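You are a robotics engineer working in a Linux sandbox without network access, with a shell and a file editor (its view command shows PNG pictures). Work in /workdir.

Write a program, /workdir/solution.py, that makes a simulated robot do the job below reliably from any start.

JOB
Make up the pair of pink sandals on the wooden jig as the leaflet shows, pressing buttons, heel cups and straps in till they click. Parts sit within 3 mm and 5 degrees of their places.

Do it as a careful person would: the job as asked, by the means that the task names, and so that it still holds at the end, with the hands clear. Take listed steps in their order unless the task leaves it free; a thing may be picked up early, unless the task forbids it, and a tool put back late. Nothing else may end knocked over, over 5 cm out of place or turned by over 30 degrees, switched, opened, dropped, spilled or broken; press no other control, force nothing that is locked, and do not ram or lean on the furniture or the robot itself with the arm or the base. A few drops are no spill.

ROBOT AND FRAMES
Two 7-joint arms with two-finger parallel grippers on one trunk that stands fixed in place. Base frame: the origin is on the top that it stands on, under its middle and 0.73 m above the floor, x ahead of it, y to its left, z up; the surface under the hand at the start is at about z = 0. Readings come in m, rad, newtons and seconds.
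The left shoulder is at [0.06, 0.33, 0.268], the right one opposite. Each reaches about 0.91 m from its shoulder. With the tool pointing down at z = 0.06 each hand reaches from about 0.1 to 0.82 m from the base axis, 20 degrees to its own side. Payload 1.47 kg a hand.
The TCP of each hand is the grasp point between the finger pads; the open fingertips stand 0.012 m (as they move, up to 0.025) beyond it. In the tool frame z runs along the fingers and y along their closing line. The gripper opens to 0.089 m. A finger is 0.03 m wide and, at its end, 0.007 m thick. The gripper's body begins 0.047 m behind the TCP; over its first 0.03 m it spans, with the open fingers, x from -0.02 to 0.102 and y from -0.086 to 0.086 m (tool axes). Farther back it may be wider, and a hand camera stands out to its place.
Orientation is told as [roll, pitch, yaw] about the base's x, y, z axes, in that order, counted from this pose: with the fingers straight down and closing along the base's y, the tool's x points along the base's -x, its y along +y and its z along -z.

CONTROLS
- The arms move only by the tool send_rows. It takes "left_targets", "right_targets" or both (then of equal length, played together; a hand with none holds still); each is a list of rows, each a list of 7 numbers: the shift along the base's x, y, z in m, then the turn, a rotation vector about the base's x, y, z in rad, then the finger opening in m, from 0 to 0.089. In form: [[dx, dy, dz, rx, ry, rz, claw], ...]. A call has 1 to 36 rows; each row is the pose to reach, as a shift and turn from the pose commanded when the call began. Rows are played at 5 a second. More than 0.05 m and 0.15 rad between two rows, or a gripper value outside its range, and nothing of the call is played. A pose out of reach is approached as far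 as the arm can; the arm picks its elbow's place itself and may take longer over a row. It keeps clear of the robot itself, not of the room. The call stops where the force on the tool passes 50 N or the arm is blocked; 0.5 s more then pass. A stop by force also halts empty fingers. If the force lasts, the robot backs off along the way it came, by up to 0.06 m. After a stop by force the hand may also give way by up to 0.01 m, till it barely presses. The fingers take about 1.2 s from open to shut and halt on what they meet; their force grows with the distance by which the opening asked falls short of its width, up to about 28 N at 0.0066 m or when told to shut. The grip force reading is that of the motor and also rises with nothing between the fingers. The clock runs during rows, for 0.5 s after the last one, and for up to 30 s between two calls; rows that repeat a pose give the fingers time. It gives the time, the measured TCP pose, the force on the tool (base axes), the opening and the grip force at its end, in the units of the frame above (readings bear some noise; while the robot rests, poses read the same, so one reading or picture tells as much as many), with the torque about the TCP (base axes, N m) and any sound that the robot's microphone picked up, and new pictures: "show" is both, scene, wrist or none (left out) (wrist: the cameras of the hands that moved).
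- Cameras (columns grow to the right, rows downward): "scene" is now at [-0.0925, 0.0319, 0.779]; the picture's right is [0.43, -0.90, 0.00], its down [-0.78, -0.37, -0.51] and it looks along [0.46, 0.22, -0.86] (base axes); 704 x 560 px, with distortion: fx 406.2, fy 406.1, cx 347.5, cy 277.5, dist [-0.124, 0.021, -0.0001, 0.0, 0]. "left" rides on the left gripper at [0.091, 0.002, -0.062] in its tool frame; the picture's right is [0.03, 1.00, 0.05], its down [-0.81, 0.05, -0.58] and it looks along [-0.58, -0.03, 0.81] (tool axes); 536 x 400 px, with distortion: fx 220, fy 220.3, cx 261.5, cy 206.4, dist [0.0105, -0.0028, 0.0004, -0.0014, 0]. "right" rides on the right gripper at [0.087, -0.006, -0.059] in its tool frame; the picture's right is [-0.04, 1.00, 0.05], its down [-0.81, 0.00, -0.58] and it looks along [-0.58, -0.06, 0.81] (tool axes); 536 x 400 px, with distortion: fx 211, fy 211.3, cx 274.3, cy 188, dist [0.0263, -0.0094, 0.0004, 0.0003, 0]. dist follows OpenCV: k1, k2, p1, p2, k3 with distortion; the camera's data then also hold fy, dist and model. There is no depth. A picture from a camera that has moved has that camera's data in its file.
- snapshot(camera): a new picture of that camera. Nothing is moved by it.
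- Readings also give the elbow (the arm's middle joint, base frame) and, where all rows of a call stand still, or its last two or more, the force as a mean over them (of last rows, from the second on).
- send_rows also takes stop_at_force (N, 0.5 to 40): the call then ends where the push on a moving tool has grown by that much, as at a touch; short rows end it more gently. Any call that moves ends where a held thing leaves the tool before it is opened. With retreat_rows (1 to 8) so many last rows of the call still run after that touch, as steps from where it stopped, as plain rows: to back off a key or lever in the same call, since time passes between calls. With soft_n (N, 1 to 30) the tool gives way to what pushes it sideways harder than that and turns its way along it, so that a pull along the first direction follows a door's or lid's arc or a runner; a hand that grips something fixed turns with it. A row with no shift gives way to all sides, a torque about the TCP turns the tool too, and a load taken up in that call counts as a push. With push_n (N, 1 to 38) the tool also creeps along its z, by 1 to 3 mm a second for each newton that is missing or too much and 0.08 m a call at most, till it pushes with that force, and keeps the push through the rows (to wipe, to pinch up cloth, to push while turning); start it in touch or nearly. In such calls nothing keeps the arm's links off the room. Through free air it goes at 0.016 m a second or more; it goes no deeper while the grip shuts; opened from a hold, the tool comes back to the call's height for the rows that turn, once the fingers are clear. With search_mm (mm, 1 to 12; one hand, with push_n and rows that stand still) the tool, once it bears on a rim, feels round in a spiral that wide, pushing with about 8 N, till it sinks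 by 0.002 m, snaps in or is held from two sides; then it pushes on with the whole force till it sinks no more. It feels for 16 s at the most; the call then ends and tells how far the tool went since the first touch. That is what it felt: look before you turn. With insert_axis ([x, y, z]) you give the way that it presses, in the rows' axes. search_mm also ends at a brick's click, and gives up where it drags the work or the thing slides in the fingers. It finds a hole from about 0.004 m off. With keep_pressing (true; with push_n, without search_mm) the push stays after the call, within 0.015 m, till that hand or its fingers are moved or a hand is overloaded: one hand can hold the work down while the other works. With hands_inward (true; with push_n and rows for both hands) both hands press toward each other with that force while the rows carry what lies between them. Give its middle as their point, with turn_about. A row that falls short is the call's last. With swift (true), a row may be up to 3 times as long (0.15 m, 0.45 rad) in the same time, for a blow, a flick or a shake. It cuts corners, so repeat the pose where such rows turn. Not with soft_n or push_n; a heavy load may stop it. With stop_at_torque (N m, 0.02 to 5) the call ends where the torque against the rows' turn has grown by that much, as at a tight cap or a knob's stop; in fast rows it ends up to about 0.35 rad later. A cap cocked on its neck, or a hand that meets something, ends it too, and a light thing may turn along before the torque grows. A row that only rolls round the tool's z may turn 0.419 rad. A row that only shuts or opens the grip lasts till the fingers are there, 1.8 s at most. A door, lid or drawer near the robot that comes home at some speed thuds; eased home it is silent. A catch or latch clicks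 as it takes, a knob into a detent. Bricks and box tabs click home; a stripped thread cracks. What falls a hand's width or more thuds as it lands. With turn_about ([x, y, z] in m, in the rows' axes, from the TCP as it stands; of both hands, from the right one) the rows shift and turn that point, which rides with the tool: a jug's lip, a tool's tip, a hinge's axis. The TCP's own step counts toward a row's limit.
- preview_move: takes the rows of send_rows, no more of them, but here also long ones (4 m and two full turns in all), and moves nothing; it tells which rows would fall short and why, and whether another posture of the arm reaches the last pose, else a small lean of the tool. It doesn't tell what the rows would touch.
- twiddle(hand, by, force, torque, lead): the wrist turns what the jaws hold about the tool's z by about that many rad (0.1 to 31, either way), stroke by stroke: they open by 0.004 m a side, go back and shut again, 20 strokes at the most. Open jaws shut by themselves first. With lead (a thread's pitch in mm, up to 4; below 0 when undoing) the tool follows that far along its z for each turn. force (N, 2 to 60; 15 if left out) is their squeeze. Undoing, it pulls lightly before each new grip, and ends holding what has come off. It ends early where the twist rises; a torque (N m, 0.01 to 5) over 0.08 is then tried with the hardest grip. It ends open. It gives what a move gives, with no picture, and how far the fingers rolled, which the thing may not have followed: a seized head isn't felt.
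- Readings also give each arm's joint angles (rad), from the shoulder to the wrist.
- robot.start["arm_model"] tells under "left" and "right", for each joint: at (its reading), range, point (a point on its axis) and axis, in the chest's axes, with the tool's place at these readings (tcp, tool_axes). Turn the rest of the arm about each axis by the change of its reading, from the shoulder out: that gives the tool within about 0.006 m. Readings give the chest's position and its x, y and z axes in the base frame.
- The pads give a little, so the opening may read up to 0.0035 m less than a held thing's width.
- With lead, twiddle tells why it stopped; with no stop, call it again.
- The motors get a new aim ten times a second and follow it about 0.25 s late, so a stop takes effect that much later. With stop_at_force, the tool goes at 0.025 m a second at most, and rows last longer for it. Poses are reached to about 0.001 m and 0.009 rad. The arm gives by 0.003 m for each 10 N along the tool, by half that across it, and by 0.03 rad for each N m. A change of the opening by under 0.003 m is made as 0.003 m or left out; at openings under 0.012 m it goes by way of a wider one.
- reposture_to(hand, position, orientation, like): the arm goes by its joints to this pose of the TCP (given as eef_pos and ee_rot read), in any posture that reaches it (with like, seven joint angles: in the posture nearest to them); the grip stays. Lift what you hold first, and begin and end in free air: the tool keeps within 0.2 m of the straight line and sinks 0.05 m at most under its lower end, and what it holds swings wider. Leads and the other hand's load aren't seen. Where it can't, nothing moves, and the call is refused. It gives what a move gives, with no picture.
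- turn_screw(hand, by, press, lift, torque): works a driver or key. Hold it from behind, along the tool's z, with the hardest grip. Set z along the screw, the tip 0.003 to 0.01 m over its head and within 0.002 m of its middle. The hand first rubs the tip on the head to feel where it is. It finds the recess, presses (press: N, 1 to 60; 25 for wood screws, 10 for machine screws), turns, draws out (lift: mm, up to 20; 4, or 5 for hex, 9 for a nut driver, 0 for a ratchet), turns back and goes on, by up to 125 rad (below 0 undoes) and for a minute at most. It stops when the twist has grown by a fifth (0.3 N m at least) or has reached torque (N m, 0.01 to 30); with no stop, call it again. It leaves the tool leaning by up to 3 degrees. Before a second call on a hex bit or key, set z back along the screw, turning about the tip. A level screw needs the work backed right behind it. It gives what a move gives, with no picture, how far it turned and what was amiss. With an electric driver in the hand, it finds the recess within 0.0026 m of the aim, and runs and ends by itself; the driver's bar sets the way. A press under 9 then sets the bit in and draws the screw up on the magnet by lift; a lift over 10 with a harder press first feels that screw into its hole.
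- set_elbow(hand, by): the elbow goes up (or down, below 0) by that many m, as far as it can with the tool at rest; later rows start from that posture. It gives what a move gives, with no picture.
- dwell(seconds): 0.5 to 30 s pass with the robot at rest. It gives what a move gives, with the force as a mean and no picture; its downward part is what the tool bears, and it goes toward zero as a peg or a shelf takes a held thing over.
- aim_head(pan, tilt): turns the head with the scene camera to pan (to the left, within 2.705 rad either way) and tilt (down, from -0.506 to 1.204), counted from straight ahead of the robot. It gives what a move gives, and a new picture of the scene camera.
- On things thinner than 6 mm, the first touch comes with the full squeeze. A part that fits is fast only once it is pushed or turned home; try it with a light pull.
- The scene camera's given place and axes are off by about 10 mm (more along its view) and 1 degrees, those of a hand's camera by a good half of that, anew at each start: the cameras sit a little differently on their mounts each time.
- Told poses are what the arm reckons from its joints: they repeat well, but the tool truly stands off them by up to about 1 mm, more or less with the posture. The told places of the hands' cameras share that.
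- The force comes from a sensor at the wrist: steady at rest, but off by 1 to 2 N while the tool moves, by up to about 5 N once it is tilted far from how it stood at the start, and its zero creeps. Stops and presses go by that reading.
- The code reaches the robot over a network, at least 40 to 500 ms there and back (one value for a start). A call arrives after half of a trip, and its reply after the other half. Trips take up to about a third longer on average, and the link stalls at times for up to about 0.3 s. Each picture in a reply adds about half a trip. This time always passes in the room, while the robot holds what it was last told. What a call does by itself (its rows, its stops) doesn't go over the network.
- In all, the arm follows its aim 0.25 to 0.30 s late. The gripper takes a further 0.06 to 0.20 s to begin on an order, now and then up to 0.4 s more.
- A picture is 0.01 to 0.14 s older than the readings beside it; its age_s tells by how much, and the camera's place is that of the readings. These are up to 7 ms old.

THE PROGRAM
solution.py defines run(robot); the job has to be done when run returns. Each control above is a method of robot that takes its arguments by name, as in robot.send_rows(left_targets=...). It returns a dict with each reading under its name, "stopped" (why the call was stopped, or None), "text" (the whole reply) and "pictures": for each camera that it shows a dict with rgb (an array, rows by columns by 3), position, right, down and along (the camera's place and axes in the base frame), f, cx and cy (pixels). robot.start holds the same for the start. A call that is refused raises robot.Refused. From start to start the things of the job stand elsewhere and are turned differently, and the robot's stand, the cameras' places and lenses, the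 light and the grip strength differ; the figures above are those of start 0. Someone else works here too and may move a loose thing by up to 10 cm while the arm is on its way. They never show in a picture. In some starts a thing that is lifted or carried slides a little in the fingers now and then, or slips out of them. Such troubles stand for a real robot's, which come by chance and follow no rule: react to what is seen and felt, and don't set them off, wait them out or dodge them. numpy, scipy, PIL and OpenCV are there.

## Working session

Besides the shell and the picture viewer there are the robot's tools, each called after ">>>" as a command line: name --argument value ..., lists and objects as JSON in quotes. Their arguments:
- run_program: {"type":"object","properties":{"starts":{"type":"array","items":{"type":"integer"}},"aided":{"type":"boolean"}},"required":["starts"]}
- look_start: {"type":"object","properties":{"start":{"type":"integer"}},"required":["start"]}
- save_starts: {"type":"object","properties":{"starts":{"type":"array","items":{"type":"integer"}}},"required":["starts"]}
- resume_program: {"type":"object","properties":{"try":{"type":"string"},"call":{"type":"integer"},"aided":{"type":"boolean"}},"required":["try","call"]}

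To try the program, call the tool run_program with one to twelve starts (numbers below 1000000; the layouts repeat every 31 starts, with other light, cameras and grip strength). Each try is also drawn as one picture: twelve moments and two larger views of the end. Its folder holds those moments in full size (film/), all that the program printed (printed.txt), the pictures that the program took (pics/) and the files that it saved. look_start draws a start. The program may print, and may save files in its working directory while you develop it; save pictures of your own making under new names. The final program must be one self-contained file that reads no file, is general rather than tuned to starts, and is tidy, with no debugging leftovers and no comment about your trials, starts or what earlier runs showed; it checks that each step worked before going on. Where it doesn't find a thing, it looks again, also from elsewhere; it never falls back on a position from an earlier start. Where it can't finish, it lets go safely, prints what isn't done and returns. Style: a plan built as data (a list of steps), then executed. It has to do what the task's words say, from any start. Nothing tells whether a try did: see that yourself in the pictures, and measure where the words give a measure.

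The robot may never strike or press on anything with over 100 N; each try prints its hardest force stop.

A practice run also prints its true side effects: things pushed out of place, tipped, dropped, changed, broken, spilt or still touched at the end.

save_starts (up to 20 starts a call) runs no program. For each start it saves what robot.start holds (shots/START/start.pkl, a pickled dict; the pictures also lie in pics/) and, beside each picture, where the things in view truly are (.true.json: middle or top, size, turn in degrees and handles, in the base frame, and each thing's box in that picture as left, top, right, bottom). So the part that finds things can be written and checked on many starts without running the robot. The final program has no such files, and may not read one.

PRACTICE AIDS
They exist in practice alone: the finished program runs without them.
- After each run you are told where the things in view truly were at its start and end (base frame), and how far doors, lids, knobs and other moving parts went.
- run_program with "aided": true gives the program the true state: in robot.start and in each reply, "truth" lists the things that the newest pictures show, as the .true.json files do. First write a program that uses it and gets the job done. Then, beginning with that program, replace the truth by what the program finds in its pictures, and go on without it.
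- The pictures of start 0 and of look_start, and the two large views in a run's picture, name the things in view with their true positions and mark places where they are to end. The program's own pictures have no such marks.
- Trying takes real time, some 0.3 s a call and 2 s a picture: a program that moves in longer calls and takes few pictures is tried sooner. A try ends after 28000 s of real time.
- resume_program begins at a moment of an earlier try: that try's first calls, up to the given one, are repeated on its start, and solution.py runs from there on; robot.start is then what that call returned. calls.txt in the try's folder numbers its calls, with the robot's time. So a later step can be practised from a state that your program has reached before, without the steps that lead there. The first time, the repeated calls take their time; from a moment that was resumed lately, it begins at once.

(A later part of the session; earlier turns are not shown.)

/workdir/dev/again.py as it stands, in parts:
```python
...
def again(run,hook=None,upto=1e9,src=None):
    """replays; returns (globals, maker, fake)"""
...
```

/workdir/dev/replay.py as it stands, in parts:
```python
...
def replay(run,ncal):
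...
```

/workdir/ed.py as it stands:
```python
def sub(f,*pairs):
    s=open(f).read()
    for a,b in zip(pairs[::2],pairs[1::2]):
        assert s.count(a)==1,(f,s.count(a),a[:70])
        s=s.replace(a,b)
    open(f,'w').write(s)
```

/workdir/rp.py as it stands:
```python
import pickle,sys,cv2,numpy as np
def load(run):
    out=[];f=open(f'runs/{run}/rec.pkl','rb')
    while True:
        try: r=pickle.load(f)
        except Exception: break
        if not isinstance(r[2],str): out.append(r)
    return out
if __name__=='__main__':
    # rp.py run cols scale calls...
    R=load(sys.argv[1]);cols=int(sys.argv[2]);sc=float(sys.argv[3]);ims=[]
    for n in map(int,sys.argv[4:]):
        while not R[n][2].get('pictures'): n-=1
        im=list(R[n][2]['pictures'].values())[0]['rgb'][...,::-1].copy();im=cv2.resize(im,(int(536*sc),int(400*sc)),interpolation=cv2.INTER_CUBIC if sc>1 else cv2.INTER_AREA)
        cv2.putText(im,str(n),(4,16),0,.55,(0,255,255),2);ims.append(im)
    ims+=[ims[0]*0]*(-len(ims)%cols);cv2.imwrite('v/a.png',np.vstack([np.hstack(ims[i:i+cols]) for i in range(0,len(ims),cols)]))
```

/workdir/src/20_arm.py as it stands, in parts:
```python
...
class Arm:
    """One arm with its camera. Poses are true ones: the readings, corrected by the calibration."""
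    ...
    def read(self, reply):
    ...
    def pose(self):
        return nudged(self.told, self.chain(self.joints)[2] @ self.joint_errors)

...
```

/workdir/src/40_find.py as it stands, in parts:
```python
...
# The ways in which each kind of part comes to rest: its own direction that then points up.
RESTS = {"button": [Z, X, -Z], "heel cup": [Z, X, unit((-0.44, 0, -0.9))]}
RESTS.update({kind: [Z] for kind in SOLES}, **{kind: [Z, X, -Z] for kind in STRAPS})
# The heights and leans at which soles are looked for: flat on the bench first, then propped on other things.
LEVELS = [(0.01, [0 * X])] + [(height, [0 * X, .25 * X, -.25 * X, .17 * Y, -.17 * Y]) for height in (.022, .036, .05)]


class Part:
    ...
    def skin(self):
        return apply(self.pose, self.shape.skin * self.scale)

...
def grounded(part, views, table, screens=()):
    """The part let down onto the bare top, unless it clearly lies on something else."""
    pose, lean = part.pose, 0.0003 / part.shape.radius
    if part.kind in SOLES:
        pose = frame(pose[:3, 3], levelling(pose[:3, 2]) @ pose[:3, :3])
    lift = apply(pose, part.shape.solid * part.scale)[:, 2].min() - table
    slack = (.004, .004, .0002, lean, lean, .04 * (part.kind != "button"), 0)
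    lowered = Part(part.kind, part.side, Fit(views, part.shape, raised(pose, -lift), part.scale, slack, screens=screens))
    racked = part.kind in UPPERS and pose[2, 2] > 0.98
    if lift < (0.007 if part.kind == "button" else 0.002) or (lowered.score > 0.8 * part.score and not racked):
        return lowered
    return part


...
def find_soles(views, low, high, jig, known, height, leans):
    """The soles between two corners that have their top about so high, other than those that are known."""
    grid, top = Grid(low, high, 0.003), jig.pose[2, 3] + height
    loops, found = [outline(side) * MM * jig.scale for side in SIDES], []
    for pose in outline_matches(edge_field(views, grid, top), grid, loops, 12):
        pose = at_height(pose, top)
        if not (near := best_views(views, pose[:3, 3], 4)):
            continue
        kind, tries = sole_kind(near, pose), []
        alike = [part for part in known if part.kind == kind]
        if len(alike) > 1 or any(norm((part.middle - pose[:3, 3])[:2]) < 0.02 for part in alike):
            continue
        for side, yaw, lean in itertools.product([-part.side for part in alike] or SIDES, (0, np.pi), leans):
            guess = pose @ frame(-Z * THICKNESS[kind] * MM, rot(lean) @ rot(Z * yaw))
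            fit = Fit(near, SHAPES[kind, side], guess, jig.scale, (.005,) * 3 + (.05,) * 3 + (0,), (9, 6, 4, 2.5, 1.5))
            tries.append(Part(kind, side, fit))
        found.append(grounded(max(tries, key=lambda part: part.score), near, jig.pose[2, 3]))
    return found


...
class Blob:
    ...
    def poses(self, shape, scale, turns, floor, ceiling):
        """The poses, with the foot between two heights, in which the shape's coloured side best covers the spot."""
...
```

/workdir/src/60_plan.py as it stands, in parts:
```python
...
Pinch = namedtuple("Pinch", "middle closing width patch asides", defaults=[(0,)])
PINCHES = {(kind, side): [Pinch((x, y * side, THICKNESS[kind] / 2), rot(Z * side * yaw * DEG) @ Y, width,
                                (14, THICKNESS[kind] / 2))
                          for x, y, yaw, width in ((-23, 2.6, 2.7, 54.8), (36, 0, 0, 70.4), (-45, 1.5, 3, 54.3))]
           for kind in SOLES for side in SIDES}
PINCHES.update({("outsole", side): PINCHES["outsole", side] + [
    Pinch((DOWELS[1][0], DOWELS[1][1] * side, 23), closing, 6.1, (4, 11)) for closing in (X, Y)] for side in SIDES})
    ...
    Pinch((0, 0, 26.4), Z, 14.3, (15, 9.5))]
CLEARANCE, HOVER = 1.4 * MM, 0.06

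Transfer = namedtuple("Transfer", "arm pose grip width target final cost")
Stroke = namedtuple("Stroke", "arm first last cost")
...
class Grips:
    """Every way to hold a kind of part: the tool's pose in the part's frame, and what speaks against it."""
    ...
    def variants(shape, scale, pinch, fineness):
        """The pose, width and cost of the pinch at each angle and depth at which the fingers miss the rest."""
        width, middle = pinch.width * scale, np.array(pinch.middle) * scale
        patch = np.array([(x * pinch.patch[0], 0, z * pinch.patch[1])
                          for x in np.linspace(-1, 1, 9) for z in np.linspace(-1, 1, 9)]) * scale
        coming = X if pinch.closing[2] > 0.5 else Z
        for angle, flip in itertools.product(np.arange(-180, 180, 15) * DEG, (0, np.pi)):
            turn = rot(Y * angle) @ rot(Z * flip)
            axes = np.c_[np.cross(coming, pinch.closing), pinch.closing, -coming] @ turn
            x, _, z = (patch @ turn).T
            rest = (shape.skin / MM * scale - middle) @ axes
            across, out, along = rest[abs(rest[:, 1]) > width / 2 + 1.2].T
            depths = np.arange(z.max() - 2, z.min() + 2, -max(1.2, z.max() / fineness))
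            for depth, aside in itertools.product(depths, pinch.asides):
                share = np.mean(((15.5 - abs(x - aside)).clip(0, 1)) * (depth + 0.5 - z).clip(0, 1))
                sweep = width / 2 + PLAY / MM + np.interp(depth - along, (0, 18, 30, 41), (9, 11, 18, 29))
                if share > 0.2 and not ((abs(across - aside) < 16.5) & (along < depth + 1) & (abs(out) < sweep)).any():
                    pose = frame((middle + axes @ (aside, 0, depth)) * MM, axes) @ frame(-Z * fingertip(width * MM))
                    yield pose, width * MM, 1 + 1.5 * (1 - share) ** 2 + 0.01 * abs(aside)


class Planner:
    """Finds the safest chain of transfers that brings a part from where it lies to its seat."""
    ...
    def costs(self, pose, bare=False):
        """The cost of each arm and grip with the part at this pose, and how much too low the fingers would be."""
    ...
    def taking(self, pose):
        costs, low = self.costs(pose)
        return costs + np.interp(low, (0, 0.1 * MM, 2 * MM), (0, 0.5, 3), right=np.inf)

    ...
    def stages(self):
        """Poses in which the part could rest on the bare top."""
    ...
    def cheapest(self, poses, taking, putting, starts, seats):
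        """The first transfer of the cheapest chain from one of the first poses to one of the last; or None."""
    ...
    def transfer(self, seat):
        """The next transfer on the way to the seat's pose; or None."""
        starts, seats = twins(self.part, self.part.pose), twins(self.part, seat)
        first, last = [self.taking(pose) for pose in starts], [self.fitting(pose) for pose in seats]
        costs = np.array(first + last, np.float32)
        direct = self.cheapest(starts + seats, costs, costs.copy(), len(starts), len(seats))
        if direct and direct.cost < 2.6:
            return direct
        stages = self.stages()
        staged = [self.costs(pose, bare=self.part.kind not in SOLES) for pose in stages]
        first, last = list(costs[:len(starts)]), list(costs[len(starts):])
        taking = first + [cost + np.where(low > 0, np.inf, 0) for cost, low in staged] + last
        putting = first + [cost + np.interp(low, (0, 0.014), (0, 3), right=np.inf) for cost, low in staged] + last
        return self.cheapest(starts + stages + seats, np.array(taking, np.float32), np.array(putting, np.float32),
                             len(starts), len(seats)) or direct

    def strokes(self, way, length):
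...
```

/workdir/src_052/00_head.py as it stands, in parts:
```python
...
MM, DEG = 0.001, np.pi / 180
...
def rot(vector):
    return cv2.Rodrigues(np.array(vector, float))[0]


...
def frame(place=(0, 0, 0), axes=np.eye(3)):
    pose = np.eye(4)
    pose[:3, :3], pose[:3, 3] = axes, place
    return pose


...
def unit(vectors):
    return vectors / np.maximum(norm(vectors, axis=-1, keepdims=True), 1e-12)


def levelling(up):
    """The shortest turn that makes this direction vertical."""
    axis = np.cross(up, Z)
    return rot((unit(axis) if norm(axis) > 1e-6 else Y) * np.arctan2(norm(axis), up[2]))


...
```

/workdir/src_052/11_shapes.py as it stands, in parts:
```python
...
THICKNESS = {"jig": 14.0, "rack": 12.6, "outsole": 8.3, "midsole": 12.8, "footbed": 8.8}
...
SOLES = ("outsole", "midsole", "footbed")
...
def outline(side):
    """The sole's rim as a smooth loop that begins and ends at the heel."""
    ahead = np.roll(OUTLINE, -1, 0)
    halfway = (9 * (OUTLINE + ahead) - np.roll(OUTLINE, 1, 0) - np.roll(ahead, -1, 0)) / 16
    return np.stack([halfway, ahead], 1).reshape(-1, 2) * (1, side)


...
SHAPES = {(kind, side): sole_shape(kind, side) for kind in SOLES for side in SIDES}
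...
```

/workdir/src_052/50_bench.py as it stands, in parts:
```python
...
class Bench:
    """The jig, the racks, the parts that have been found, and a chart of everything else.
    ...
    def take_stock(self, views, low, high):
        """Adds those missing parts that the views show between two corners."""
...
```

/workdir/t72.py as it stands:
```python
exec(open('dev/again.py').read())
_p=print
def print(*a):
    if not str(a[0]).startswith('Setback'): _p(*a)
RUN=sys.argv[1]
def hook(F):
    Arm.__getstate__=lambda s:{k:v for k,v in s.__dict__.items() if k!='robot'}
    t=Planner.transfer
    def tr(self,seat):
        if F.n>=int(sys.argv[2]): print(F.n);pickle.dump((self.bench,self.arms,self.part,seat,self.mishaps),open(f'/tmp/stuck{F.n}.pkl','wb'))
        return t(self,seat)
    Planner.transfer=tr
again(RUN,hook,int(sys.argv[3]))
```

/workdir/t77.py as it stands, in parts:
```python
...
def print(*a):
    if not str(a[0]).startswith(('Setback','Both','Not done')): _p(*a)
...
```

```bash
cd /workdir && export OMP_NUM_THREADS=1; cat > t78.py <<'E'
# which rest poses are connected, and how cheaply (bare table, ignoring the arm)
exec(open('dev/replay.py').read())
def note(*a,**k): pass
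bench,arms,part,seat,mis=pickle.load(open(f'/tmp/stuck{sys.argv[1]}.pkl','rb'))
P=Planner(bench,arms,part,[]);G=P.grips;print(part.middle,part.pose[2,:3],part.skin[:,2].min()-bench.table,part.scale,len(G.poses))
st=P.stages();print(len(st))
c0,low0=P.costs(part.pose);t0=P.taking(part.pose);print('takeable',np.isfinite(t0).sum(1))
R=RESTS[part.kind]
C=[P.costs(p,bare=True) for p in st];kind=[np.argmax([p[2,:3]@u for u in R]) for p in st]
take=[np.min([c+np.where(l>0,np.inf,0) for (c,l),k in zip(C,kind) if k==j],0) for j in range(len(R))]
put=[np.min([c+np.interp(l,(0,.014),(0,3),right=np.inf) for (c,l),k in zip(C,kind) if k==j],0) for j in range(len(R))]
for name,t in [('now',t0)]+list(enumerate(take)):
    for j,p in enumerate(put):
        tot=t+p+G.costs;a,g=np.unravel_index(tot.argmin(),tot.shape)
        print(name,'->',j,np.isfinite(tot).sum(),round(float(tot.min()),2),round(G.widths[g]*1000),G.poses[g][:3,2])
t=time.time();print(P.transfer(seat),time.time()-t)
E
python t78.py 561; python t78.py 504 | head -6
```

```text
[ 0.27 -0.22  0.01] [-0.45 -0.01 -0.89] -0.00010196839313804645 0.942840584307297 1618
324
takeable [165 150]
now -> 0 0 inf 43 [0. 0. 1.]
now -> 1 0 inf 43 [0. 0. 1.]
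now -> 2 315 1.08 43 [0.26 0.   0.97]
0 -> 0 776 1.02 43 [ 0.  0. -1.]
0 -> 1 100 1.58 43 [-0.5   0.   -0.87]
0 -> 2 0 inf 43 [0. 0. 1.]
1 -> 0 146 1.58 43 [-0.5   0.   -0.87]
1 -> 1 904 1.02 43 [-1.  0. -0.]
1 -> 2 0 inf 43 [0. 0. 1.]
2 -> 0 0 inf 43 [0. 0. 1.]
2 -> 1 0 inf 43 [0. 0. 1.]
2 -> 2 396 1.03 43 [0.5  0.   0.87]
None 4.672198295593262
[0.48 0.12 0.01] [-0.43  0.33 -0.84] -4.777507198005203e-05 1.0064366914094725 1630
324
takeable [34 34]
now -> 0 0 inf 45 [0. 0. 1.]
now -> 1 0 inf 45 [0. 0. 1.]
now -> 2 68 2.36 45 [0.87 0.   0.5 ]
```

```bash
cd /workdir && export OMP_NUM_THREADS=1; python - <<'E'
import rp,numpy as np
R=rp.load('054_start178');last=None
for n,(name,kw,r) in enumerate(R):
    for k in r.get('truth') or []:
        if 'cup' in k['name'] and k['centre'][1]>0 and r.get('pictures'):
            c=np.round(k['centre'],3)
            if last is None or abs(c-last).max()>.002: print('prev seen',locals().get('ln'),'now',n,c,k['tilt'])
            last=c;ln=n
E
python lg.py 054_start178 486 493 | cut -c1-150
python - <<'E'
from ed import sub
sub('src/40_find.py','"heel cup": [Z, X, unit((-0.44, 0, -0.9))]','"heel cup": [Z, X, -X, unit((-0.44, 0, -0.9))]')
E
python t78.py 561 | grep -v inf | cut -c1-100 | head -16; python t73.py 561 | cut -c1-200;  python t73.py 504 | cut -c1-200
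```

```text
prev seen None now 0 [0.457 0.199 0.017] 0
prev seen 237 now 246 [0.478 0.123 0.013] 147
486 ===== place the heel cup of the left sandal
486 transfer heel cup right True 1.214 [0.46 0.2 0.02] [0.33 0.05 0.04] 0.045 0.392 0.044
487 route 0.331 None 0.011
489 route 0.32 None 0.0
492 confirm heel cup 0.079 230 [1.07 -1.39 0.01 0.67 -0.72 -1.13] vs truth [-19.55 74.36 5.84] 147
492 PRINT Setback: the heel cup wasn't where it was expected
493 route 0.144 None 0.014
[ 0.27 -0.22  0.01] [-0.45 -0.01 -0.89] -0.00010196839313804645 0.942840584307297 1618
432
takeable [165 150]
now -> 2 31 1.74 43 [0.5  0.   0.87]
now -> 3 315 1.08 43 [0.26 0.   0.97]
0 -> 0 776 1.02 43 [ 0.  0. -1.]
0 -> 1 100 1.58 43 [-0.5   0.   -0.87]
0 -> 2 56 1.72 43 [ 0.87  0.   -0.5 ]
1 -> 0 146 1.58 43 [-0.5   0.   -0.87]
1 -> 1 904 1.02 43 [-1.  0. -0.]
2 -> 0 46 1.72 43 [ 0.87  0.   -0.5 ]
2 -> 2 440 1.02 43 [ 1.  0. -0.]
2 -> 3 172 1.59 43 [0.5  0.   0.87]
3 -> 2 132 1.59 43 [0.5  0.   0.87]
3 -> 3 396 1.03 43 [0.5  0.   0.87]
Transfer(arm=<__main__.Arm object at 0x7f3123295550>, pose=array([[ 0.88, -0.14, -0.45,  0.28],
4.99 False left p [ 0.27 -0.22  0.02] x [-0.99  0.14 -0.06] z [ 0.06 -0.   -1.  ] q [ 1.23  0.65 -0.01  1.75 -0.07  0.71 -2.01] intr [-59, -42, -42] strain 0.0
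5.84 False left p [ 0.27 -0.22  0.02] x [-0.99  0.14 -0.06] z [ 0.06 -0.   -1.  ] q [ 1.23  0.65 -0.01  1.75 -0.07  0.71 -2.01] intr [-59, -42, -42] strain 0.0
6.02 False right p [ 0.28 -0.22  0.02] x [ 0.97 -0.13 -0.21] z [-0.2   0.03 -0.98] q [ 0.4  -0.13  0.    2.88  0.21  0.58  0.36] intr [-144, -144, -142] strain 0.34
6.22 False left p [ 0.28 -0.22  0.02] x [ 0.97 -0.13 -0.21] z [-0.2   0.03 -0.98] q [1.12 0.76 0.01 1.54 0.2  0.97 0.87] intr [-112, -94, -94] strain 0.0
stroke -2.3847874020740645 [ 0.28 -0.17  0.02]
right p [ 0.28 -0.28  0.02] x [ 0.64 -0.77  0.  ] z [-0.26 -0.22 -0.94] q [ 0.32 -0.1  -0.01  2.84 -0.19  0.74  1.35] intr [-121, -121, -112] strain 0.24
5.64 False right p [0.48 0.13 0.03] x [-0.86  0.42 -0.29] z [ 0.09 -0.43 -0.9 ] q [ 0.95  1.04 -0.01  1.02 -0.33  1.4  -1.58] intr [-240, -240, -240] strain 0.36
5.82 False left p [0.48 0.13 0.03] x [ 0.81 -0.29  0.51] z [ 0.31 -0.52 -0.79] q [ 0.4   0.28  0.01  2.41  1.83  0.37 -1.8 ] intr [-234, -234, -234] strain 0.0
6.06 False left p [0.48 0.13 0.03] x [-0.86  0.42 -0.29] z [ 0.09 -0.43 -0.9 ] q [0.38 0.3  0.01 2.36 1.06 0.42 2.05] intr [-268, -268, -268] strain 0.48
6.03 False right p [0.48 0.13 0.03] x [ 0.81 -0.29  0.51] z [ 0.31 -0.52 -0.79] q [ 1.03  1.03 -0.01  1.09 -0.57  1.39  1.7 ] intr [-174, -174, -174] strain 0.3
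```

```bash
cd /workdir && export OMP_NUM_THREADS=1; cat > t79.py <<'E'
# for each kind: can every stable resting face / random attitude be led to the seat?
exec(open('dev/replay.py').read())
from scipy.spatial import ConvexHull
def note(*a,**k): pass
bench,arms,part,seat,mis=pickle.load(open('/tmp/stuck561.pkl','rb'))
bench.parts=[p for p in bench.parts if p.seat]+[part]
for kind in sys.argv[1:]:
    part.kind=kind;part.side=int(kind in SOLES);part.shape=SHAPES[kind,part.side];sh=part.shape;part.pose=frame((.25,-.2,.03),rot(X*3))
    P=Planner(bench,arms,part,[]);G=P.grips;st=P.stages();R=np.unique(np.round([p[2,:3] for p in st],3)+0.,axis=0)
    C=[P.costs(p,bare=True) for p in st];ks=[np.argmax(R@p[2,:3]) for p in st]
    take=[np.min([c+np.where(l>0,np.inf,0) for (c,l),k in zip(C,ks) if k==j],0) for j in range(len(R))]
    put=[np.min([c+np.interp(l,(0,.014),(0,3),right=np.inf) for (c,l),k in zip(C,ks) if k==j],0) for j in range(len(R))]
    v=np.where(R[:,2]>.99,0,np.inf)
    for _ in range(4): v=np.minimum(v,[min((t+p+G.costs).min()+w for p,w in zip(put,v)) for t in take])
    print(kind,len(G.poses),len(st),[(r.round(1).tolist(),round(float(x),1)) for r,x in zip(R,v)])
    bad=[];vals=[]
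    for up in unit(np.random.default_rng(0).normal(size=(150,3))):
        best=np.inf
        for yaw in (0,2):
            turn=rot(Z*yaw)@levelling(up);pose=frame(np.array([.27,-.2,bench.table])-np.r_[turn[:2]@sh.middle,(sh.solid@turn[2]).min()]*part.scale,turn)
            t=P.taking(pose);best=min(best,min((t+p+G.costs).min()+w for p,w in zip(put,v)))
        vals.append(best)
        if np.isinf(best): bad.append(up)
    print('  stuck',len(bad),np.round(bad[:8],1).tolist(),np.percentile(np.clip(vals,0,99),(50,90)))
E
python t79.py button "heel cup" "buckle strap" "flower strap"
```

```text
button 920 324 [([0.0, 0.0, -1.0], 6.8), ([0.0, 0.0, 1.0], 0.0), ([1.0, 0.0, 0.0], 3.7)]
  stuck 81 [[0.2, -0.8, 0.6], [-0.9, -0.4, 0.0], [-0.8, -0.6, -0.3], [0.4, 0.9, -0.1], [-0.1, 0.6, 0.8], [0.8, 0.6, 0.2], [0.5, -0.8, -0.4], [-0.2, -0.5, 0.8]] [99. 99.]
heel cup 1618 432 [([-1.0, 0.0, 0.0], 1.7), ([-0.4, 0.0, -0.9], 3.3), ([0.0, 0.0, 1.0], 0.0), ([1.0, 0.0, 0.0], 1.6)]
  stuck 1 [[0.0, 1.0, 0.1]] [2.6  4.63]
buckle strap 1998 324 [([0.0, 0.0, -1.0], 3.9), ([0.0, 0.0, 1.0], 0.0), ([1.0, 0.0, 0.0], 2.1)]
  stuck 0 [] [2.82 5.67]
flower strap 1612 324 [([0.0, 0.0, -1.0], 4.0), ([0.0, 0.0, 1.0], 0.0), ([1.0, 0.0, 0.0], 2.2)]
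  stuck 0 [] [2.85 5.68]
```

```bash
cd /workdir && export OMP_NUM_THREADS=1; sed -i 's/t=P.taking(pose);/t=np.min([P.taking(q) for q in twins(part,pose)[::max(1,len(twins(part,pose))\/\/4)]],0);/' t79.py; python t79.py button; cat src/25_view.py src/30_fit.py
```

```text
button 920 324 [([0.0, 0.0, -1.0], 6.8), ([0.0, 0.0, 1.0], 0.0), ([1.0, 0.0, 0.0], 3.7)]
  stuck 0 [] [3.53 5.  ]
# ---------------------------------------------------------------- pictures and calibration

def told_camera(picture):
    return frame(picture["position"], rot(rotvec(np.c_[picture["right"], picture["down"], picture["along"]])))


class Grid:
    """Square cells between two corners in the xy plane of a pose; x runs along the first index."""

    def __init__(self, low, high, step, pose=np.eye(4)):
        self.pose, self.step = pose @ frame((*low, 0)), step
        self.size = tuple(round((b - a) / step) for a, b in zip(low, high))

    def places(self, cells):
        return cells * self.step @ self.pose[:3, :2].T + self.pose[:3, 3]

    def cells(self, places):
        cells = (places - self.pose[:3, 3]) @ self.pose[:3, :2] / self.step + 0.5
        return cells.astype(np.int32).clip(0, np.subtract(self.size, 1))

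    def hull(self, places):
        """The cells that lie among these places."""
        corners = cv2.convexHull(self.cells(places)[:, ::-1].copy())
        return cv2.fillConvexPoly(np.zeros(self.size, np.uint8), corners, 1) > 0


class View:
    """A hand camera's picture, freed of lens distortion, and where it was taken from."""

    def __init__(self, arm, picture):
        self.arm, self.hand = arm, hand_shape(arm.opening)
        self.lens = np.array([[picture["f"], 0, picture["cx"] - 0.5],
                              [0, picture.get("fy", picture["f"]), picture["cy"] - 0.5], [0, 0, 1]])
        height, width = picture["rgb"].shape[:2]
        warp = cv2.initUndistortRectifyMap(self.lens, np.array(picture.get("dist", np.zeros(5))), None,
                                           self.lens, (width, height), cv2.CV_32FC1)
        self.raw = cv2.remap(picture["rgb"], *warp, cv2.INTER_CUBIC, borderMode=cv2.BORDER_REPLICATE)
        self.filled = (warp[0] > 0) & (warp[0] < width - 1) & (warp[1] > 0) & (warp[1] < height - 1)
        self.told = told_camera(picture) @ inv(arm.told_mount)
        self.jacobian = arm.chain(arm.joints)[2]
        self.features = None
        self.update()

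    def update(self):
        """Takes up the arm's present calibration."""
        self.tool = nudged(self.told, self.jacobian @ self.arm.joint_errors)
        self.pose = self.tool @ self.arm.mount
        self.eye = self.pose[:3, 3]
        self.rgb = cv2.GaussianBlur(self.raw * self.arm.gains, (0, 0), 0.6)
        free = self.filled & (self.shadow(self.hand, self.tool, 1) == 0)
        self.free = cv2.erode(free.astype(np.uint8), np.ones((5, 5)), borderValue=0)
        pixels = np.indices(free.shape)[::-1, 2::4, 2::4]
        steepness = -unit(self.rays(pixels.reshape(2, -1).T))[:, 2].reshape(pixels.shape[1:]).astype(np.float32)
        self.steepness = (cv2.resize(steepness, free.shape[::-1]) - 0.3).clip(0) * self.free

    def project(self, points):
        seen = (points - self.eye) @ (self.pose[:3, :3] @ self.lens.T)
        return seen[..., :2] / np.maximum(seen[..., 2:], 1e-3)

    def rays(self, pixels):
        return np.c_[pixels, np.ones(len(pixels))] @ np.linalg.inv(self.lens).T @ self.pose[:3, :3].T

    def shows(self, pixels):
        shown = (pixels > 0).all(-1) & (pixels < np.array(self.free.shape[::-1]) - 1).all(-1)
        columns, rows = pixels[shown].round().astype(int).T
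        shown[shown] = self.free[rows, columns] > 0
        return shown

    def flatten(self, image, grid, height=0):
        """An image of this view laid onto a grid, and how well the view shows each cell."""
        plane = grid.pose @ frame(Z * height)
        warp = self.lens @ (inv(self.pose) @ plane)[:3, [1, 0, 3]] * (grid.step, grid.step, 1)
        return [cv2.warpPerspective(layer, warp, grid.size[::-1], flags=cv2.INTER_LINEAR | cv2.WARP_INVERSE_MAP)
                for layer in (image, self.steepness)]

    def tint(self, material):
        """For each pixel, from 0 to 1, how surely it has the material's colour."""
        red, green, blue = np.log(self.rgb + 10).transpose(2, 0, 1)
        red, blue = red - green, blue - green
        if material == "pink":
            return ((np.minimum(red + blue, 3 * (red - blue)) - 0.2) / 0.3).clip(0, 1)
        return ((-red - np.maximum(abs(blue + 0.03), 2.5 * blue) - 0.17) / 0.2).clip(0, 1)

    def shadow(self, shape, pose, scale):
        """The pixels that the shape would cover."""
        mask = np.zeros(self.raw.shape[:2], np.uint8)
        points = apply(pose, shape.points * scale)
        front = np.linalg.det((points - self.eye)[shape.faces]) < 0
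        for corners in (self.project(points).clip(-2000, 2000) * 8).round().astype(np.int32)[shape.faces[front]]:
            cv2.fillConvexPoly(mask, corners, 1, shift=3)
        return mask


def balance_colours(arm, views):
    """Sets the camera's gains so that the bench top in front of the robot comes out a middle grey."""
    samples = [view.flatten(view.raw, Grid((0.05, -0.3), (0.5, 0.3), 0.005)) for view in views if view.arm is arm]
    levels = np.log(np.vstack([colours[weight > 0] for colours, weight in samples]) + 1.0)
    hues = levels - levels.mean(1, keepdims=True)
    hue = np.median(hues, 0)
    for _ in range(5):
        hue = hues[np.argsort(norm(hues - hue, axis=1))[:len(hues) // 3]].mean(0)
    arm.gains = (100 / np.exp(hue + np.median(levels))).astype(np.float32)


def feature_tracks(views):
    """Spots seen in three views or more: for each sighting its view, its spot and its camera ray."""
    for view in views:
        if view.features is None:
            sift = cv2.SIFT_create(nfeatures=1000, contrastThreshold=0.012, enable_precise_upscale=True)
            spots, looks = sift.detectAndCompute(cv2.cvtColor(view.raw, cv2.COLOR_RGB2GRAY), view.free)
            rays = view.rays(np.array([spot.pt for spot in spots])) @ view.pose[:3, :3]
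            view.features = rays, np.sqrt(looks / looks.sum(1, keepdims=True))
    groups = {}
    for (i, one), (j, other) in itertools.combinations(enumerate(views), 2):
        likeness = one.features[1] @ other.features[1].T
        a, b = np.arange(len(likeness)), likeness.argmax(1)
        clear = (likeness.argmax(0)[b] == a) & (1 - likeness[a, b] < 0.65 * (1 - np.partition(likeness, -2)[:, -2]))
        a, b = a[clear], b[clear]
        u, v = one.features[0][a] @ one.pose[:3, :3].T, other.features[0][b] @ other.pose[:3, :3].T
        across, base = np.cross(u, v), other.eye - one.eye
        depths = [(np.cross(base, ray) * across).sum(1) / ((across ** 2).sum(1) + 1e-12) for ray in (v, u)]
        meet = (abs(unit(across) @ base) < 0.03) & (np.minimum(*depths) > 0.06) & (np.maximum(*depths) < 0.8)
        for p, q in zip(a[meet], b[meet]):
            group = groups.get((i, p), {(i, p)}) | groups.get((j, q), {(j, q)})
            groups.update(dict.fromkeys(group, group))
    tracks = sorted({tuple(sorted(group)) for group in groups.values()})
    tracks = [track for track in tracks if 3 <= len(track) == len(dict(track))]
    if len(tracks) < 30:
        raise Setback("the pictures have too little in common to calibrate the cameras")
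    seen_in, spot, number = np.array([(i, k, p) for k, track in enumerate(tracks) for i, p in track]).T
    return seen_in, spot, np.array([views[i].features[0][p] for i, p in zip(seen_in, number)])


def calibrate(arms, views):
    """Finds how each camera sits on its hand and how far the joints misread; returns the spots located."""
    seen_in, spot, rays = feature_tracks(views)
    spreads = np.r_[[0.02] * 3, [0.03] * 3, [0.0008] * 7]
    firsts = np.flatnonzero(np.diff(spot, prepend=-1))

    def settings(state):
        return {arm: (nudged(arm.told_mount, values[:6]), values[6:])
                for arm, values in zip(arms, state.reshape(len(arms), -1) * spreads)}

    def locate(state):
        setting = settings(state)
        cameras = np.array([nudged(view.told, view.jacobian @ setting[view.arm][1]) @ setting[view.arm][0]
                            for view in views])[seen_in]
        turns, eyes = cameras[:, :3, :3], cameras[:, :3, 3]
        sight = unit(np.einsum("nij,nj->ni", turns, rays))
        across = (np.eye(3) - sight[:, :, None] * sight[:, None]) * ((weights / depths) ** 2)[:, None, None]
        hold = np.add.reduceat(across, firsts) + 1e-9 * np.eye(3)
        places = np.linalg.solve(hold, np.add.reduceat(across @ eyes[:, :, None], firsts))[:, :, 0]
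        seen = np.einsum("nji,nj->ni", turns, places[spot] - eyes)
        depth = np.maximum(seen[:, 2], 0.03)
        return (seen[:, :2] / depth[:, None] - rays[:, :2]) * views[0].lens[0, 0], depth, places, hold

    state, weights, depths = np.zeros(len(arms) * len(spreads)), np.ones(len(spot)), np.full(len(spot), 0.3)
    for spread in np.geomspace(24, 0.7, 14):
        misses, depths, _, _ = locate(state)
        weights = 1 / (1 + (misses ** 2).sum(1) / spread ** 2)
        misses, distances, _, hold = locate(state)
        trust = weights * (distances > 0.06) * (np.linalg.eigvalsh(hold)[spot, 0] > 0.1)
        slope = np.array([(locate(state + 1e-3 * e)[0] - misses) * trust[:, None] * 1e3 for e in np.eye(len(state))])
        slope, misses = slope.reshape(len(state), -1), (misses * trust[:, None]).ravel()
        state -= np.linalg.solve(slope @ slope.T + 0.16 * np.eye(len(state)), slope @ misses + 0.16 * state)
    for arm, (mount, joint_errors) in settings(state).items():
        arm.mount, arm.joint_errors = mount, joint_errors
        balance_colours(arm, views)
    for view in views:
        view.update()
    misses, _, places, hold = locate(state)
    agreed = np.add.reduceat(norm(misses, axis=1) < 0.8, firsts) >= 3
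    return places[agreed & (np.linalg.eigvalsh(hold)[:, 0] > 0.3)]


# ---------------------------------------------------------------- fitting shapes to pictures

SPANS = 7, 4, 2.5, 1.5  # how many pixels around an edge are searched, round by round


def first_hits(rays, triangles):
    """For rays from the origin: at what multiple each first meets a triangle, and which one."""
    a, b, c = triangles.transpose(1, 0, 2)
    walls = np.cross(a, b), np.cross(b, c), np.cross(c, a)
    volume = (walls[0] * c).sum(1)
    facing = np.flatnonzero(volume < 0)
    if not len(facing):
        return np.full(len(rays), np.inf), np.zeros(len(rays), int)
    u, v, w = (rays @ wall[facing].T for wall in walls)
    reach = np.where((u <= 0) & (v <= 0) & (w <= 0), volume[facing] / np.minimum(u + v + w, -1e-20), np.inf)
    return reach.min(1), facing[reach.argmin(1)]


class Contour:
    """Points along those edges of a shape that a view shows, about three pixels apart."""

    def __init__(self, view, shape, pose, scale, screens):
        self.view = view
        seen = apply(pose, shape.points * scale) - view.eye
        triangles = seen[shape.faces]
        front = np.linalg.det(triangles) < 0
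        a, b, left, right, stuff = shape.edges.T
        mark = left < 0
        rim = front[left] != front[right]
        seam = (shape.stuff[left] != shape.stuff[right]) & ~rim
        flip = np.where(rim, front[right], shape.stuff[right] > shape.stuff[left])
        stuff = np.where(flip, shape.stuff[right], stuff)
        drawn = np.where(mark, (seen[a] @ pose[:3, 2] < 0) == right, rim | ((shape.creases | seam) & front[left]))
        depth = seen @ view.pose[:3, 2]
        drawn &= (np.minimum(depth[a], depth[b]) > 0.02) & (stuff != MATERIALS.index("unseen"))
        a, b = np.where(flip, b, a)[drawn], np.where(flip, a, b)[drawn]
        pixels = view.project(seen + view.eye)
        along = pixels[b] - pixels[a]
        ends = np.r_[0, np.cumsum(np.minimum(norm(along, axis=1), 400))]
        stations = np.arange(1, ends[-1], max(3, ends[-1] / 450))
        edge = np.searchsorted(ends, stations) - 1
        share = ((stations - ends[edge]) / (ends[edge + 1] - ends[edge]))[:, None]
        points = shape.points[a[edge]] * (1 - share) + shape.points[b[edge]] * share
        outward = unit(along[edge]) @ [[0, 1], [-1, 0]]
        stuff, mark, rim = stuff[drawn][edge], (mark | seam)[drawn][edge], rim[drawn][edge]
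        rays = apply(pose, points * scale) - view.eye
        pixels = view.project(rays + view.eye)
        keep = view.shows(pixels)
        keep[keep] = first_hits(rays[keep], triangles)[0] > 0.994
        beyond = view.rays(pixels + 1.5 * outward) * (rays @ view.pose[:3, 2])[:, None]
        for screen in screens:
            for probe in (beyond, 2 * rays - beyond):
                keep[keep] = first_hits(probe[keep], screen - view.eye)[0] > 0.97
        reach, face = first_hits(beyond[keep], triangles)
        self.points, self.outward, self.stuff = points[keep], outward[keep], stuff[keep]
        self.signed = mark[keep] | (rim[keep] & (np.isinf(reach) | (shape.stuff[face] != self.stuff)))
        self.pixels = pixels[keep]

    def search(self, span):
        """Looks across the contour for the picture's edges: sets their offsets and their clarity."""
        steps = np.arange(-span - 2, span + 2.1, 0.5)
        spots = self.pixels[:, None] + steps[:, None] * self.outward[:, None]
        aside = (self.outward @ [[0, 1], [-1, 0]])[:, None]
        colours = sum(cv2.remap(self.view.rgb, (spots + k * aside).astype(np.float32), None, cv2.INTER_LINEAR,
                                borderMode=cv2.BORDER_REPLICATE) for k in (-1, 0, 1)) / 3
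        mix = np.where(self.signed[:, None], MIXES[self.stuff], (.4, .3, .2))
        level = (colours * mix[:, None]).sum(2)
        fall = level[:, 1:-5] + level[:, 2:-4] - level[:, 4:-2] - level[:, 5:-1]
        ridge = 2 * level[:, 3:-3] - 2 * np.maximum(level[:, :-6], level[:, 6:])
        line = (self.stuff == MATERIALS.index("line"))[:, None]
        rise = -fall * np.where(self.signed, 0.4 * (self.stuff == MATERIALS.index("black")), 1)[:, None]
        strength = np.where(line, ridge, np.maximum(fall, rise))  # a shadow may be darker than what is black
        crest = np.where(line, 2 * level[:, 3:-3] - level[:, :-6] - level[:, 6:], strength)
        light = colours.mean((1, 2))[:, None] + 25
        clarity = np.tanh(np.maximum(strength[:, 1:-1] - 3, 0) / (0.2 * light))
        before, peak, after = crest[:, :-2], crest[:, 1:-1], crest[:, 2:]
        clarity *= (peak >= before) & (peak > after)
        steps = steps[4:-4]
        best = np.arange(len(level)), (clarity / (1 + (steps / span) ** 2)).argmax(1)
        bend = np.minimum(before[best] - 2 * peak[best] + after[best], -1e-6)
        self.offsets = steps[best[1]] + np.clip(0.25 * (before[best] - after[best]) / bend, -.25, .25)
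        self.clarity = clarity[best]

    def misses(self, pose, scale):
        pixels = self.view.project(apply(pose, self.points * scale))
        return ((pixels - self.pixels) * self.outward).sum(1) - self.offsets


def contours(views, shape, pose, scale, span, screens=()):
    found = [Contour(view, shape, pose, scale, screens) for view in views]
    found = [contour for contour in found if len(contour.points) > 5]
    for contour in found:
        contour.search(span)
    return found


class Fit:
    """The pose in which a shape's edges best meet those in the views.

    slack: how far the guess may be off, as shifts and turns along the given axes, then in scale.
    score: the share of the shape's visible edges that the pictures bear out.
    """

    def __init__(self, views, shape, guess, scale, slack, spans=SPANS, screens=(), axes=np.eye(3)):
        def posed(state):
            step = state * slack
            return nudged(guess, np.r_[axes @ step[:3], axes @ step[3:6]]), scale * (1 + step[6])

        def misses(state):
            return np.concatenate([contour.misses(*posed(state)) for contour in found])

        slack, state = np.array(slack, float), np.zeros(7)
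        self.pose, self.scale, self.score, self.count = guess, scale, 0.0, 0
        for span in spans:
            found = contours(views, shape, *posed(state), span, screens)
            if not found:
                return
            clarity = np.concatenate([contour.clarity for contour in found])
            trust = np.concatenate([np.where(contour.signed, 1, 0.4) for contour in found])
            miss = misses(state)
            slope = np.stack([(misses(state + 0.01 * e) - miss) / 0.01 for e in np.eye(7)], 1)
            step = np.zeros(7)
            for spread in span * np.array([1, .6, .4, .3, .25, .25]):
                weight = clarity * trust / (1 + ((miss + slope @ step) / spread) ** 2)
                step = -np.linalg.solve(slope.T * weight @ slope + np.eye(7), slope.T @ (weight * miss) + state)
            state = state + step
        met = np.minimum(clarity * 3, 1) * np.exp(-(misses(state) / 0.8) ** 2)
        self.pose, self.scale = posed(state)
        self.score, self.count = (met * trust).sum() / trust.sum(), len(met)
```

```bash
cd /workdir && export OMP_NUM_THREADS=1; cat t45b.py t48.py; ls /tmp/st | wc -l; du -sh /tmp/st; python - <<'E'
from ed import sub
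sub('src/40_find.py',
'''# The heights and leans at which soles are looked for: flat on the bench first, then propped on other things.
LEVELS = [(0.01, [0 * X])] + [(height, [0 * X, .25 * X, -.25 * X, .17 * Y, -.17 * Y]) for height in (.022, .036, .05)]
''','''# The heights and leans at which soles are looked for: flat on the bench, propped on other things, overturned.
LEVELS = [(0.01, [0 * X])] + [(height, [0 * X, .25 * X, -.25 * X, .17 * Y, -.17 * Y]) for height in (.022, .036, .05)]
LEVELS += [(height, np.outer((2.4, -2.4, 2.1, -2.1), X)) for height in (.024, .04)]
LEVELS += [(height, np.outer((np.pi, 2.9, -2.9), X)) for height in (.01, .03)]
''',
"    loops, found = [outline(side) * MM * jig.scale for side in SIDES], []",
"    loops, found = [outline(side) * (1, np.cos(leans[0][0])) * MM * jig.scale for side in SIDES], []",
'''            guess = pose @ frame(-Z * THICKNESS[kind] * MM, rot(lean) @ rot(Z * yaw))
''','''            down = frame(-Z * THICKNESS[kind] * MM / 2)
            guess = pose @ down @ frame(axes=rot(lean) @ rot(Z * yaw)) @ down
''',
'''    if part.kind in SOLES:
        pose = frame(pose[:3, 3], levelling(pose[:3, 2]) @ pose[:3, :3])
''','''    if part.kind in SOLES:
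        pose = frame(pose[:3, 3], levelling(pose[:3, 2] * pose[2, 2]) @ pose[:3, :3])
''',
'''    if lift < (0.007 if part.kind == "button" else 0.002) or''','''    if lift < (0.007 if part.kind == "button" else 0.002) or''')
E
```

```text
exec(open('dev/again.py').read())
def hook(F):
    Arm.__getstate__=lambda s:{k:v for k,v in s.__dict__.items() if k!='robot'}
    def t2(self,views,lo,hi):
        T={}
        for r in F.R[:F.i+1]:
            if r[0]=='snapshot':
                for k in r[2].get('truth',[]): T[k['name'],tuple(np.round(np.array(k['centre'])*100))]=k
        pickle.dump((self.jig,self.parts,views,lo,hi,list(T.values())),open(f'/tmp/st/{sys.argv[1]}.pkl','wb'));raise Done
    Bench.take_stock=t2
again(sys.argv[1],hook)
exec(open('dev/replay.py').read())
def note(*a,**k): pass
for f in sorted(glob.glob('/tmp/st/'+(sys.argv[2] if len(sys.argv)>2 else '*')+'.pkl'))[int(sys.argv[1])::2]:
    jig,parts,views,lo,hi,T=pickle.load(open(f,'rb'));t=time.time()
    b=Bench(jig,parts);b.take_stock(views,lo,hi)
    E=[(min([p.middle-k['centre'] for k in T if p.kind in k['name']],key=norm),p) for p in b.parts];e,p=max(E,key=lambda q:norm(q[0]))
    print(f[8:-4],dict(b.missing),(e*1000).round(1),p.kind,f'{p.score:.2f} minscore {min(p.score for p in b.parts):.2f} tilt {max(np.arccos(p.pose[2,2]) for p in b.parts if p.kind in SOLES):.3f} t {time.time()-t:.0f}',flush=True)
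38
2.2G	/tmp/st
```

```bash
cd /workdir && export OMP_NUM_THREADS=1; python - <<'E'
from ed import sub
sub('src/40_find.py','''    if part.kind in SOLES:
        pose = frame(pose[:3, 3], levelling(''','''    if part.kind in SOLES and abs(pose[2, 2]) > 0.9:
        pose = frame(pose[:3, 3], levelling(''')
E
mkdir -p /tmp/ov; cat > t80.py <<'E'
# t80.py RUN from upto : dump the inputs of take_stock to /tmp/ov
exec(open('dev/again.py').read())
def hook(F):
    Arm.__getstate__=lambda s:{k:v for k,v in s.__dict__.items() if k!='robot'}
    t=Bench.take_stock
    def t2(self,views,lo,hi):
        if F.n>=int(sys.argv[2]):
            T=[k for r in F.R[int(sys.argv[2]):F.i+1] if r[0]=='snapshot' for k in r[2].get('truth',[])]
            pickle.dump((self.jig,self.parts,views,lo,hi,T),open(f'/tmp/ov/{sys.argv[1]}_{F.n}.pkl','wb'))
        return t(self,views,lo,hi)
    Bench.take_stock=t2
again(sys.argv[1],hook,int(sys.argv[3]))
E
cat > t81.py <<'E'
exec(open('dev/replay.py').read())
def note(*a,**k): pass
fs=find_soles
def find_soles(views,lo,hi,jig,known,h,leans):
    t=time.time();r=fs(views,lo,hi,jig,known,h,leans)
    r2=[p for p in r if p.kind==sys.argv[2]]
    if r2: p=max(r2,key=lambda p:p.score);print('  ',h,leans[0][0].round(1),len(r),round(p.score,2),p.middle*1000,p.pose[2,:3],'%.0fs'%(time.time()-t))
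    return r
for f in sorted(glob.glob('/tmp/ov/'+sys.argv[1]+'.pkl')):
    jig,parts,views,lo,hi,T=pickle.load(open(f,'rb'));n=len(parts)
    b=Bench(jig,parts);b.take_stock(views,lo,hi)
    print(f[8:-4],len(views),dict(b.missing),[(p.kind,round(p.score,2),(min([p.middle-k['centre'] for k in T if p.kind in k['name']],key=norm)*1000).round(1)) for p in b.parts[n:] if p.kind==sys.argv[2]])
E
python t80.py 054_start139 130 260 >/dev/null; python t81.py '054_start139*' outsole
```

```text
   0.01 0.0 2 0.2 [363.62 220.38  16.31] [-0.  0.  1.] 0s
   0.022 0.0 3 0.29 [412.44 333.86  31.56] [-0.19  0.08  0.98] 1s
   0.036 0.0 6 0.3 [409.49 336.34  39.01] [-0.09 -0.13  0.99] 1s
   0.05 0.0 3 0.35 [311.29 228.    50.41] [0.01 0.28 0.96] 0s
   0.024 2.4 5 0.28 [415.19 336.52  20.39] [ 0.03  0.82 -0.57] 1s
   0.04 2.4 4 0.49 [415.22 334.19  33.  ] [-0.01  0.74 -0.68] 1s
   0.01 3.1 2 0.24 [366.38 221.69  16.33] [ 0. -0. -1.] 0s
   0.03 3.1 6 0.3 [411.57 336.09  16.21] [ 0.  0. -1.] 1s
054_start139_143 3 {} [('outsole', np.float64(0.49), array([-0.8,  0.2,  5. ]))]
   0.01 0.0 1 0.16 [403.72 -38.87  16.3 ] [ 0. -0.  1.] 0s
   0.036 0.0 2 0.33 [410.89 336.98  37.73] [-0.1  -0.13  0.99] 1s
   0.05 0.0 4 0.29 [368.57 129.61  55.05] [ 0.03 -0.3   0.95] 2s
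   0.024 2.4 2 0.28 [415.89 333.8   23.75] [-0.02  0.84 -0.54] 1s
   0.04 2.4 1 0.51 [415.33 334.13  32.76] [-0.01  0.74 -0.68] 1s
   0.01 3.1 1 0.23 [406.84 -43.95  16.32] [ 0. -0. -1.] 1s
   0.03 3.1 1 0.29 [414.06 336.36  16.25] [ 0.  0. -1.] 1s
054_start139_155 6 {} [('outsole', np.float64(0.51), array([-0.7,  0.1,  4.8]))]
   0.01 0.0 12 0.72 [287.63 227.47  16.21] [ 0. -0.  1.] 2s
   0.022 0.0 2 0.36 [416.76 338.86  43.37] [-0.07 -0.1   0.99] 1s
   0.036 0.0 3 0.4 [416.36 346.99  55.19] [ 0.05 -0.34  0.94] 1s
   0.05 0.0 4 0.36 [416.71 345.56  53.12] [ 0.02 -0.3   0.95] 1s
   0.024 2.4 5 0.86 [415.45 332.95  26.85] [-0.    0.64 -0.77] 2s
054_start139_212 12 {} [('outsole', np.float64(0.72), array([-1.4, -0.5, -0.8])), ('outsole', np.float64(0.86), array([-0.6, -1.1, -1.2]))]
   0.01 0.0 12 0.71 [288.04 227.43  17.4 ] [ 0. -0.  1.] 2s
   0.022 0.0 2 0.35 [ 367.66 1033.23   31.4 ] [0.03 0.02 1.  ] 1s
   0.036 0.0 3 0.35 [ 367.93 1052.16   41.1 ] [-0.16 -0.02  0.99] 1s
   0.05 0.0 4 0.35 [ 363.76 1032.81   58.89] [0.01 0.26 0.97] 1s
   0.024 2.4 6 0.87 [415.44 332.94  28.25] [ 0.    0.63 -0.78] 2s
054_start139_256 23 {} [('outsole', np.float64(0.71), array([-1. , -0.6,  0.4])), ('outsole', np.float64(0.87), array([-0.6, -1.1,  0.2]))]
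```

```bash
cd /workdir && export OMP_NUM_THREADS=1; python - <<'E'
from ed import sub
sub('src/40_find.py','np.outer((2.4, -2.4, 2.1, -2.1), X)) for height in (.024, .04)]','np.outer((2.45, -2.45, 2.2, -2.2, 2.7, -2.7), X)) for height in (.03, .045)]')
E
python t81.py '054_start139*' outsole | grep -v " 0.0 \| 3.1 "
```

```text
   0.03 2.4 4 0.79 [415.37 333.35  27.65] [-0.    0.63 -0.78] 1s
054_start139_143 3 {} [('outsole', np.float64(0.79), array([-0.6, -0.6, -0.3]))]
   0.03 2.4 2 0.51 [415.26 332.99  25.05] [-0.01  0.56 -0.83] 1s
   0.045 2.4 1 0.79 [415.42 333.34  27.62] [-0.    0.63 -0.78] 1s
054_start139_155 6 {} [('outsole', np.float64(0.79), array([-0.6, -0.7, -0.4]))]
   0.03 2.4 4 0.86 [415.44 332.98  26.87] [-0.    0.64 -0.77] 2s
054_start139_212 12 {} [('outsole', np.float64(0.72), array([-1.4, -0.5, -0.8])), ('outsole', np.float64(0.86), array([-0.6, -1. , -1.1]))]
   0.03 2.4 7 0.87 [415.44 332.93  28.26] [ 0.    0.63 -0.77] 2s
054_start139_256 23 {} [('outsole', np.float64(0.71), array([-1. , -0.6,  0.4])), ('outsole', np.float64(0.87), array([-0.6, -1.1,  0.3]))]
```

```bash
cd /workdir && export OMP_NUM_THREADS=1; python - <<'E'
from ed import sub
sub('src/60_plan.py',
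'''                          for x, y, yaw, width in ((-23, 2.6, 2.7, 54.8), (36, 0, 0, 70.4), (-45, 1.5, 3, 54.3))]
''','''                          for x, y, yaw, width in ((-23, 2.6, 2.7, 54.8), (36, 0, 0, 70.4), (-45, 1.5, 3, 54.3))]
           + [Pinch((-6, y * side, THICKNESS[kind] / 2), Z, THICKNESS[kind], (9, 14)) for y in (21.5, -15)]
''',
'''CLEARANCE, HOVER = 1.4 * MM, 0.06
''','''CLEARANCE, HOVER = 1.4 * MM, 0.06
TIPS = 0.8 * X, -0.8 * X, 0.95 * Y, -0.95 * Y  # leans from which a sole that is let go falls flat
''',
'''            across, out, along = rest[abs(rest[:, 1]) > width / 2 + 1.2].T
''','''            across, out, along = rest.T
''',
'''                if share > 0.2 and not ((abs(across - aside) < 16.5) & (along < depth + 1) & (abs(out) < sweep)).any():
''','''                front = np.where(abs(out) > width / 2 + 1.2, depth + 1, depth - 55)  # of the fingers, or of the palm
                if share > 0.2 and not ((abs(across - aside) < 16.5) & (along < front) & (abs(out) < sweep)).any():
''',
'''                             len(starts), len(seats)) or direct
''','''                             len(starts), len(seats)) or direct or self.righting(stages)

    def righting(self, stages):
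        """A transfer that leans an overturned sole on its edge, from where it falls onto a stage; or None."""
        if self.part.kind not in SOLES or not stages:
            return None
        poses, solid = [self.part.pose], self.part.shape.solid * self.part.scale
        for turn in map(rot, TIPS):
            edge = solid[(solid @ turn[2]).argmin()]
            poses += [stage @ frame(edge - turn @ edge, turn) for stage in stages]
        costs = np.array([self.taking(pose) for pose in poses], np.float32)
        transfer = self.cheapest(poses, costs, costs.copy(), 1, len(poses) - 1)
        return transfer and transfer._replace(final=False)
''')
s=open('src/60_plan.py').read()
s=s.replace('''            rest = (shape.skin / MM * scale - middle) @ axes
            across, out, along = rest.T
''','''            across, out, along = ((shape.skin / MM * scale - middle) @ axes).T
''')
open('src/60_plan.py','w').write(s)
E
cat > t82.py <<'E'
exec(open('dev/replay.py').read())
def note(*a,**k): pass
bench,arms,part,seat,mis=pickle.load(open('/tmp/stuck110.pkl','rb'))
jig,parts,views,lo,hi,T=pickle.load(open('/tmp/ov/054_start139_143.pkl','rb'))
bench.parts.remove(part);bench.take_stock(views,lo,hi);part=bench.parts[-1]
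def show(part):
    t0=time.time();t=Planner(bench,arms,part,[]).transfer(seat)
    if not t: return print('NONE')
    a,b=t.pose@t.grip,t.target@t.grip
    print(part.kind,t.arm.name,round(t.cost,2),round(t.width*1000),t.grip[:3,3]*1000,'z',a[:3,2],'x',a[:3,0],'->',b[:3,3],b[:3,2],b[:3,0],t.target[2,:3],'%.0fs'%(time.time()-t0))
show(part)
for p in bench.parts:
    if p.kind in SOLES[1:]:
        old=p.pose;p.pose=old@frame(Z*THICKNESS[p.kind]*MM*p.scale,rot(X*np.pi));show(p);p.pose=old
for k in SHAPES:
    if k in PINCHES and k[1]>=0: print(k,len(Grips(*k,1.).poses),Grips(*k,1.).firm.sum(),end='; ')
E
python t72.py 054_start139 100 112; python t82.py
```

```text
110
outsole left 2.59 9 [-6.28 39.89  4.34] z [ 0.09  0.77 -0.63] x [ 0.99 -0.11 -0.  ] -> [0.25 0.44 0.06] [-0.6  -0.35 -0.72] [ 0.5  -0.87 -0.  ] [0.   0.72 0.7 ] 1s
NONE
NONE
NONE
NONE
('outsole', 1) 562 132; ('midsole', 1) 474 128; ('footbed', 1) 502 140; ('buckle strap', 0) 2004 1164; ('flower strap', 0) 1612 1136; ('heel cup', 0) 1624 1176; ('button', 0) 960 960; 
```

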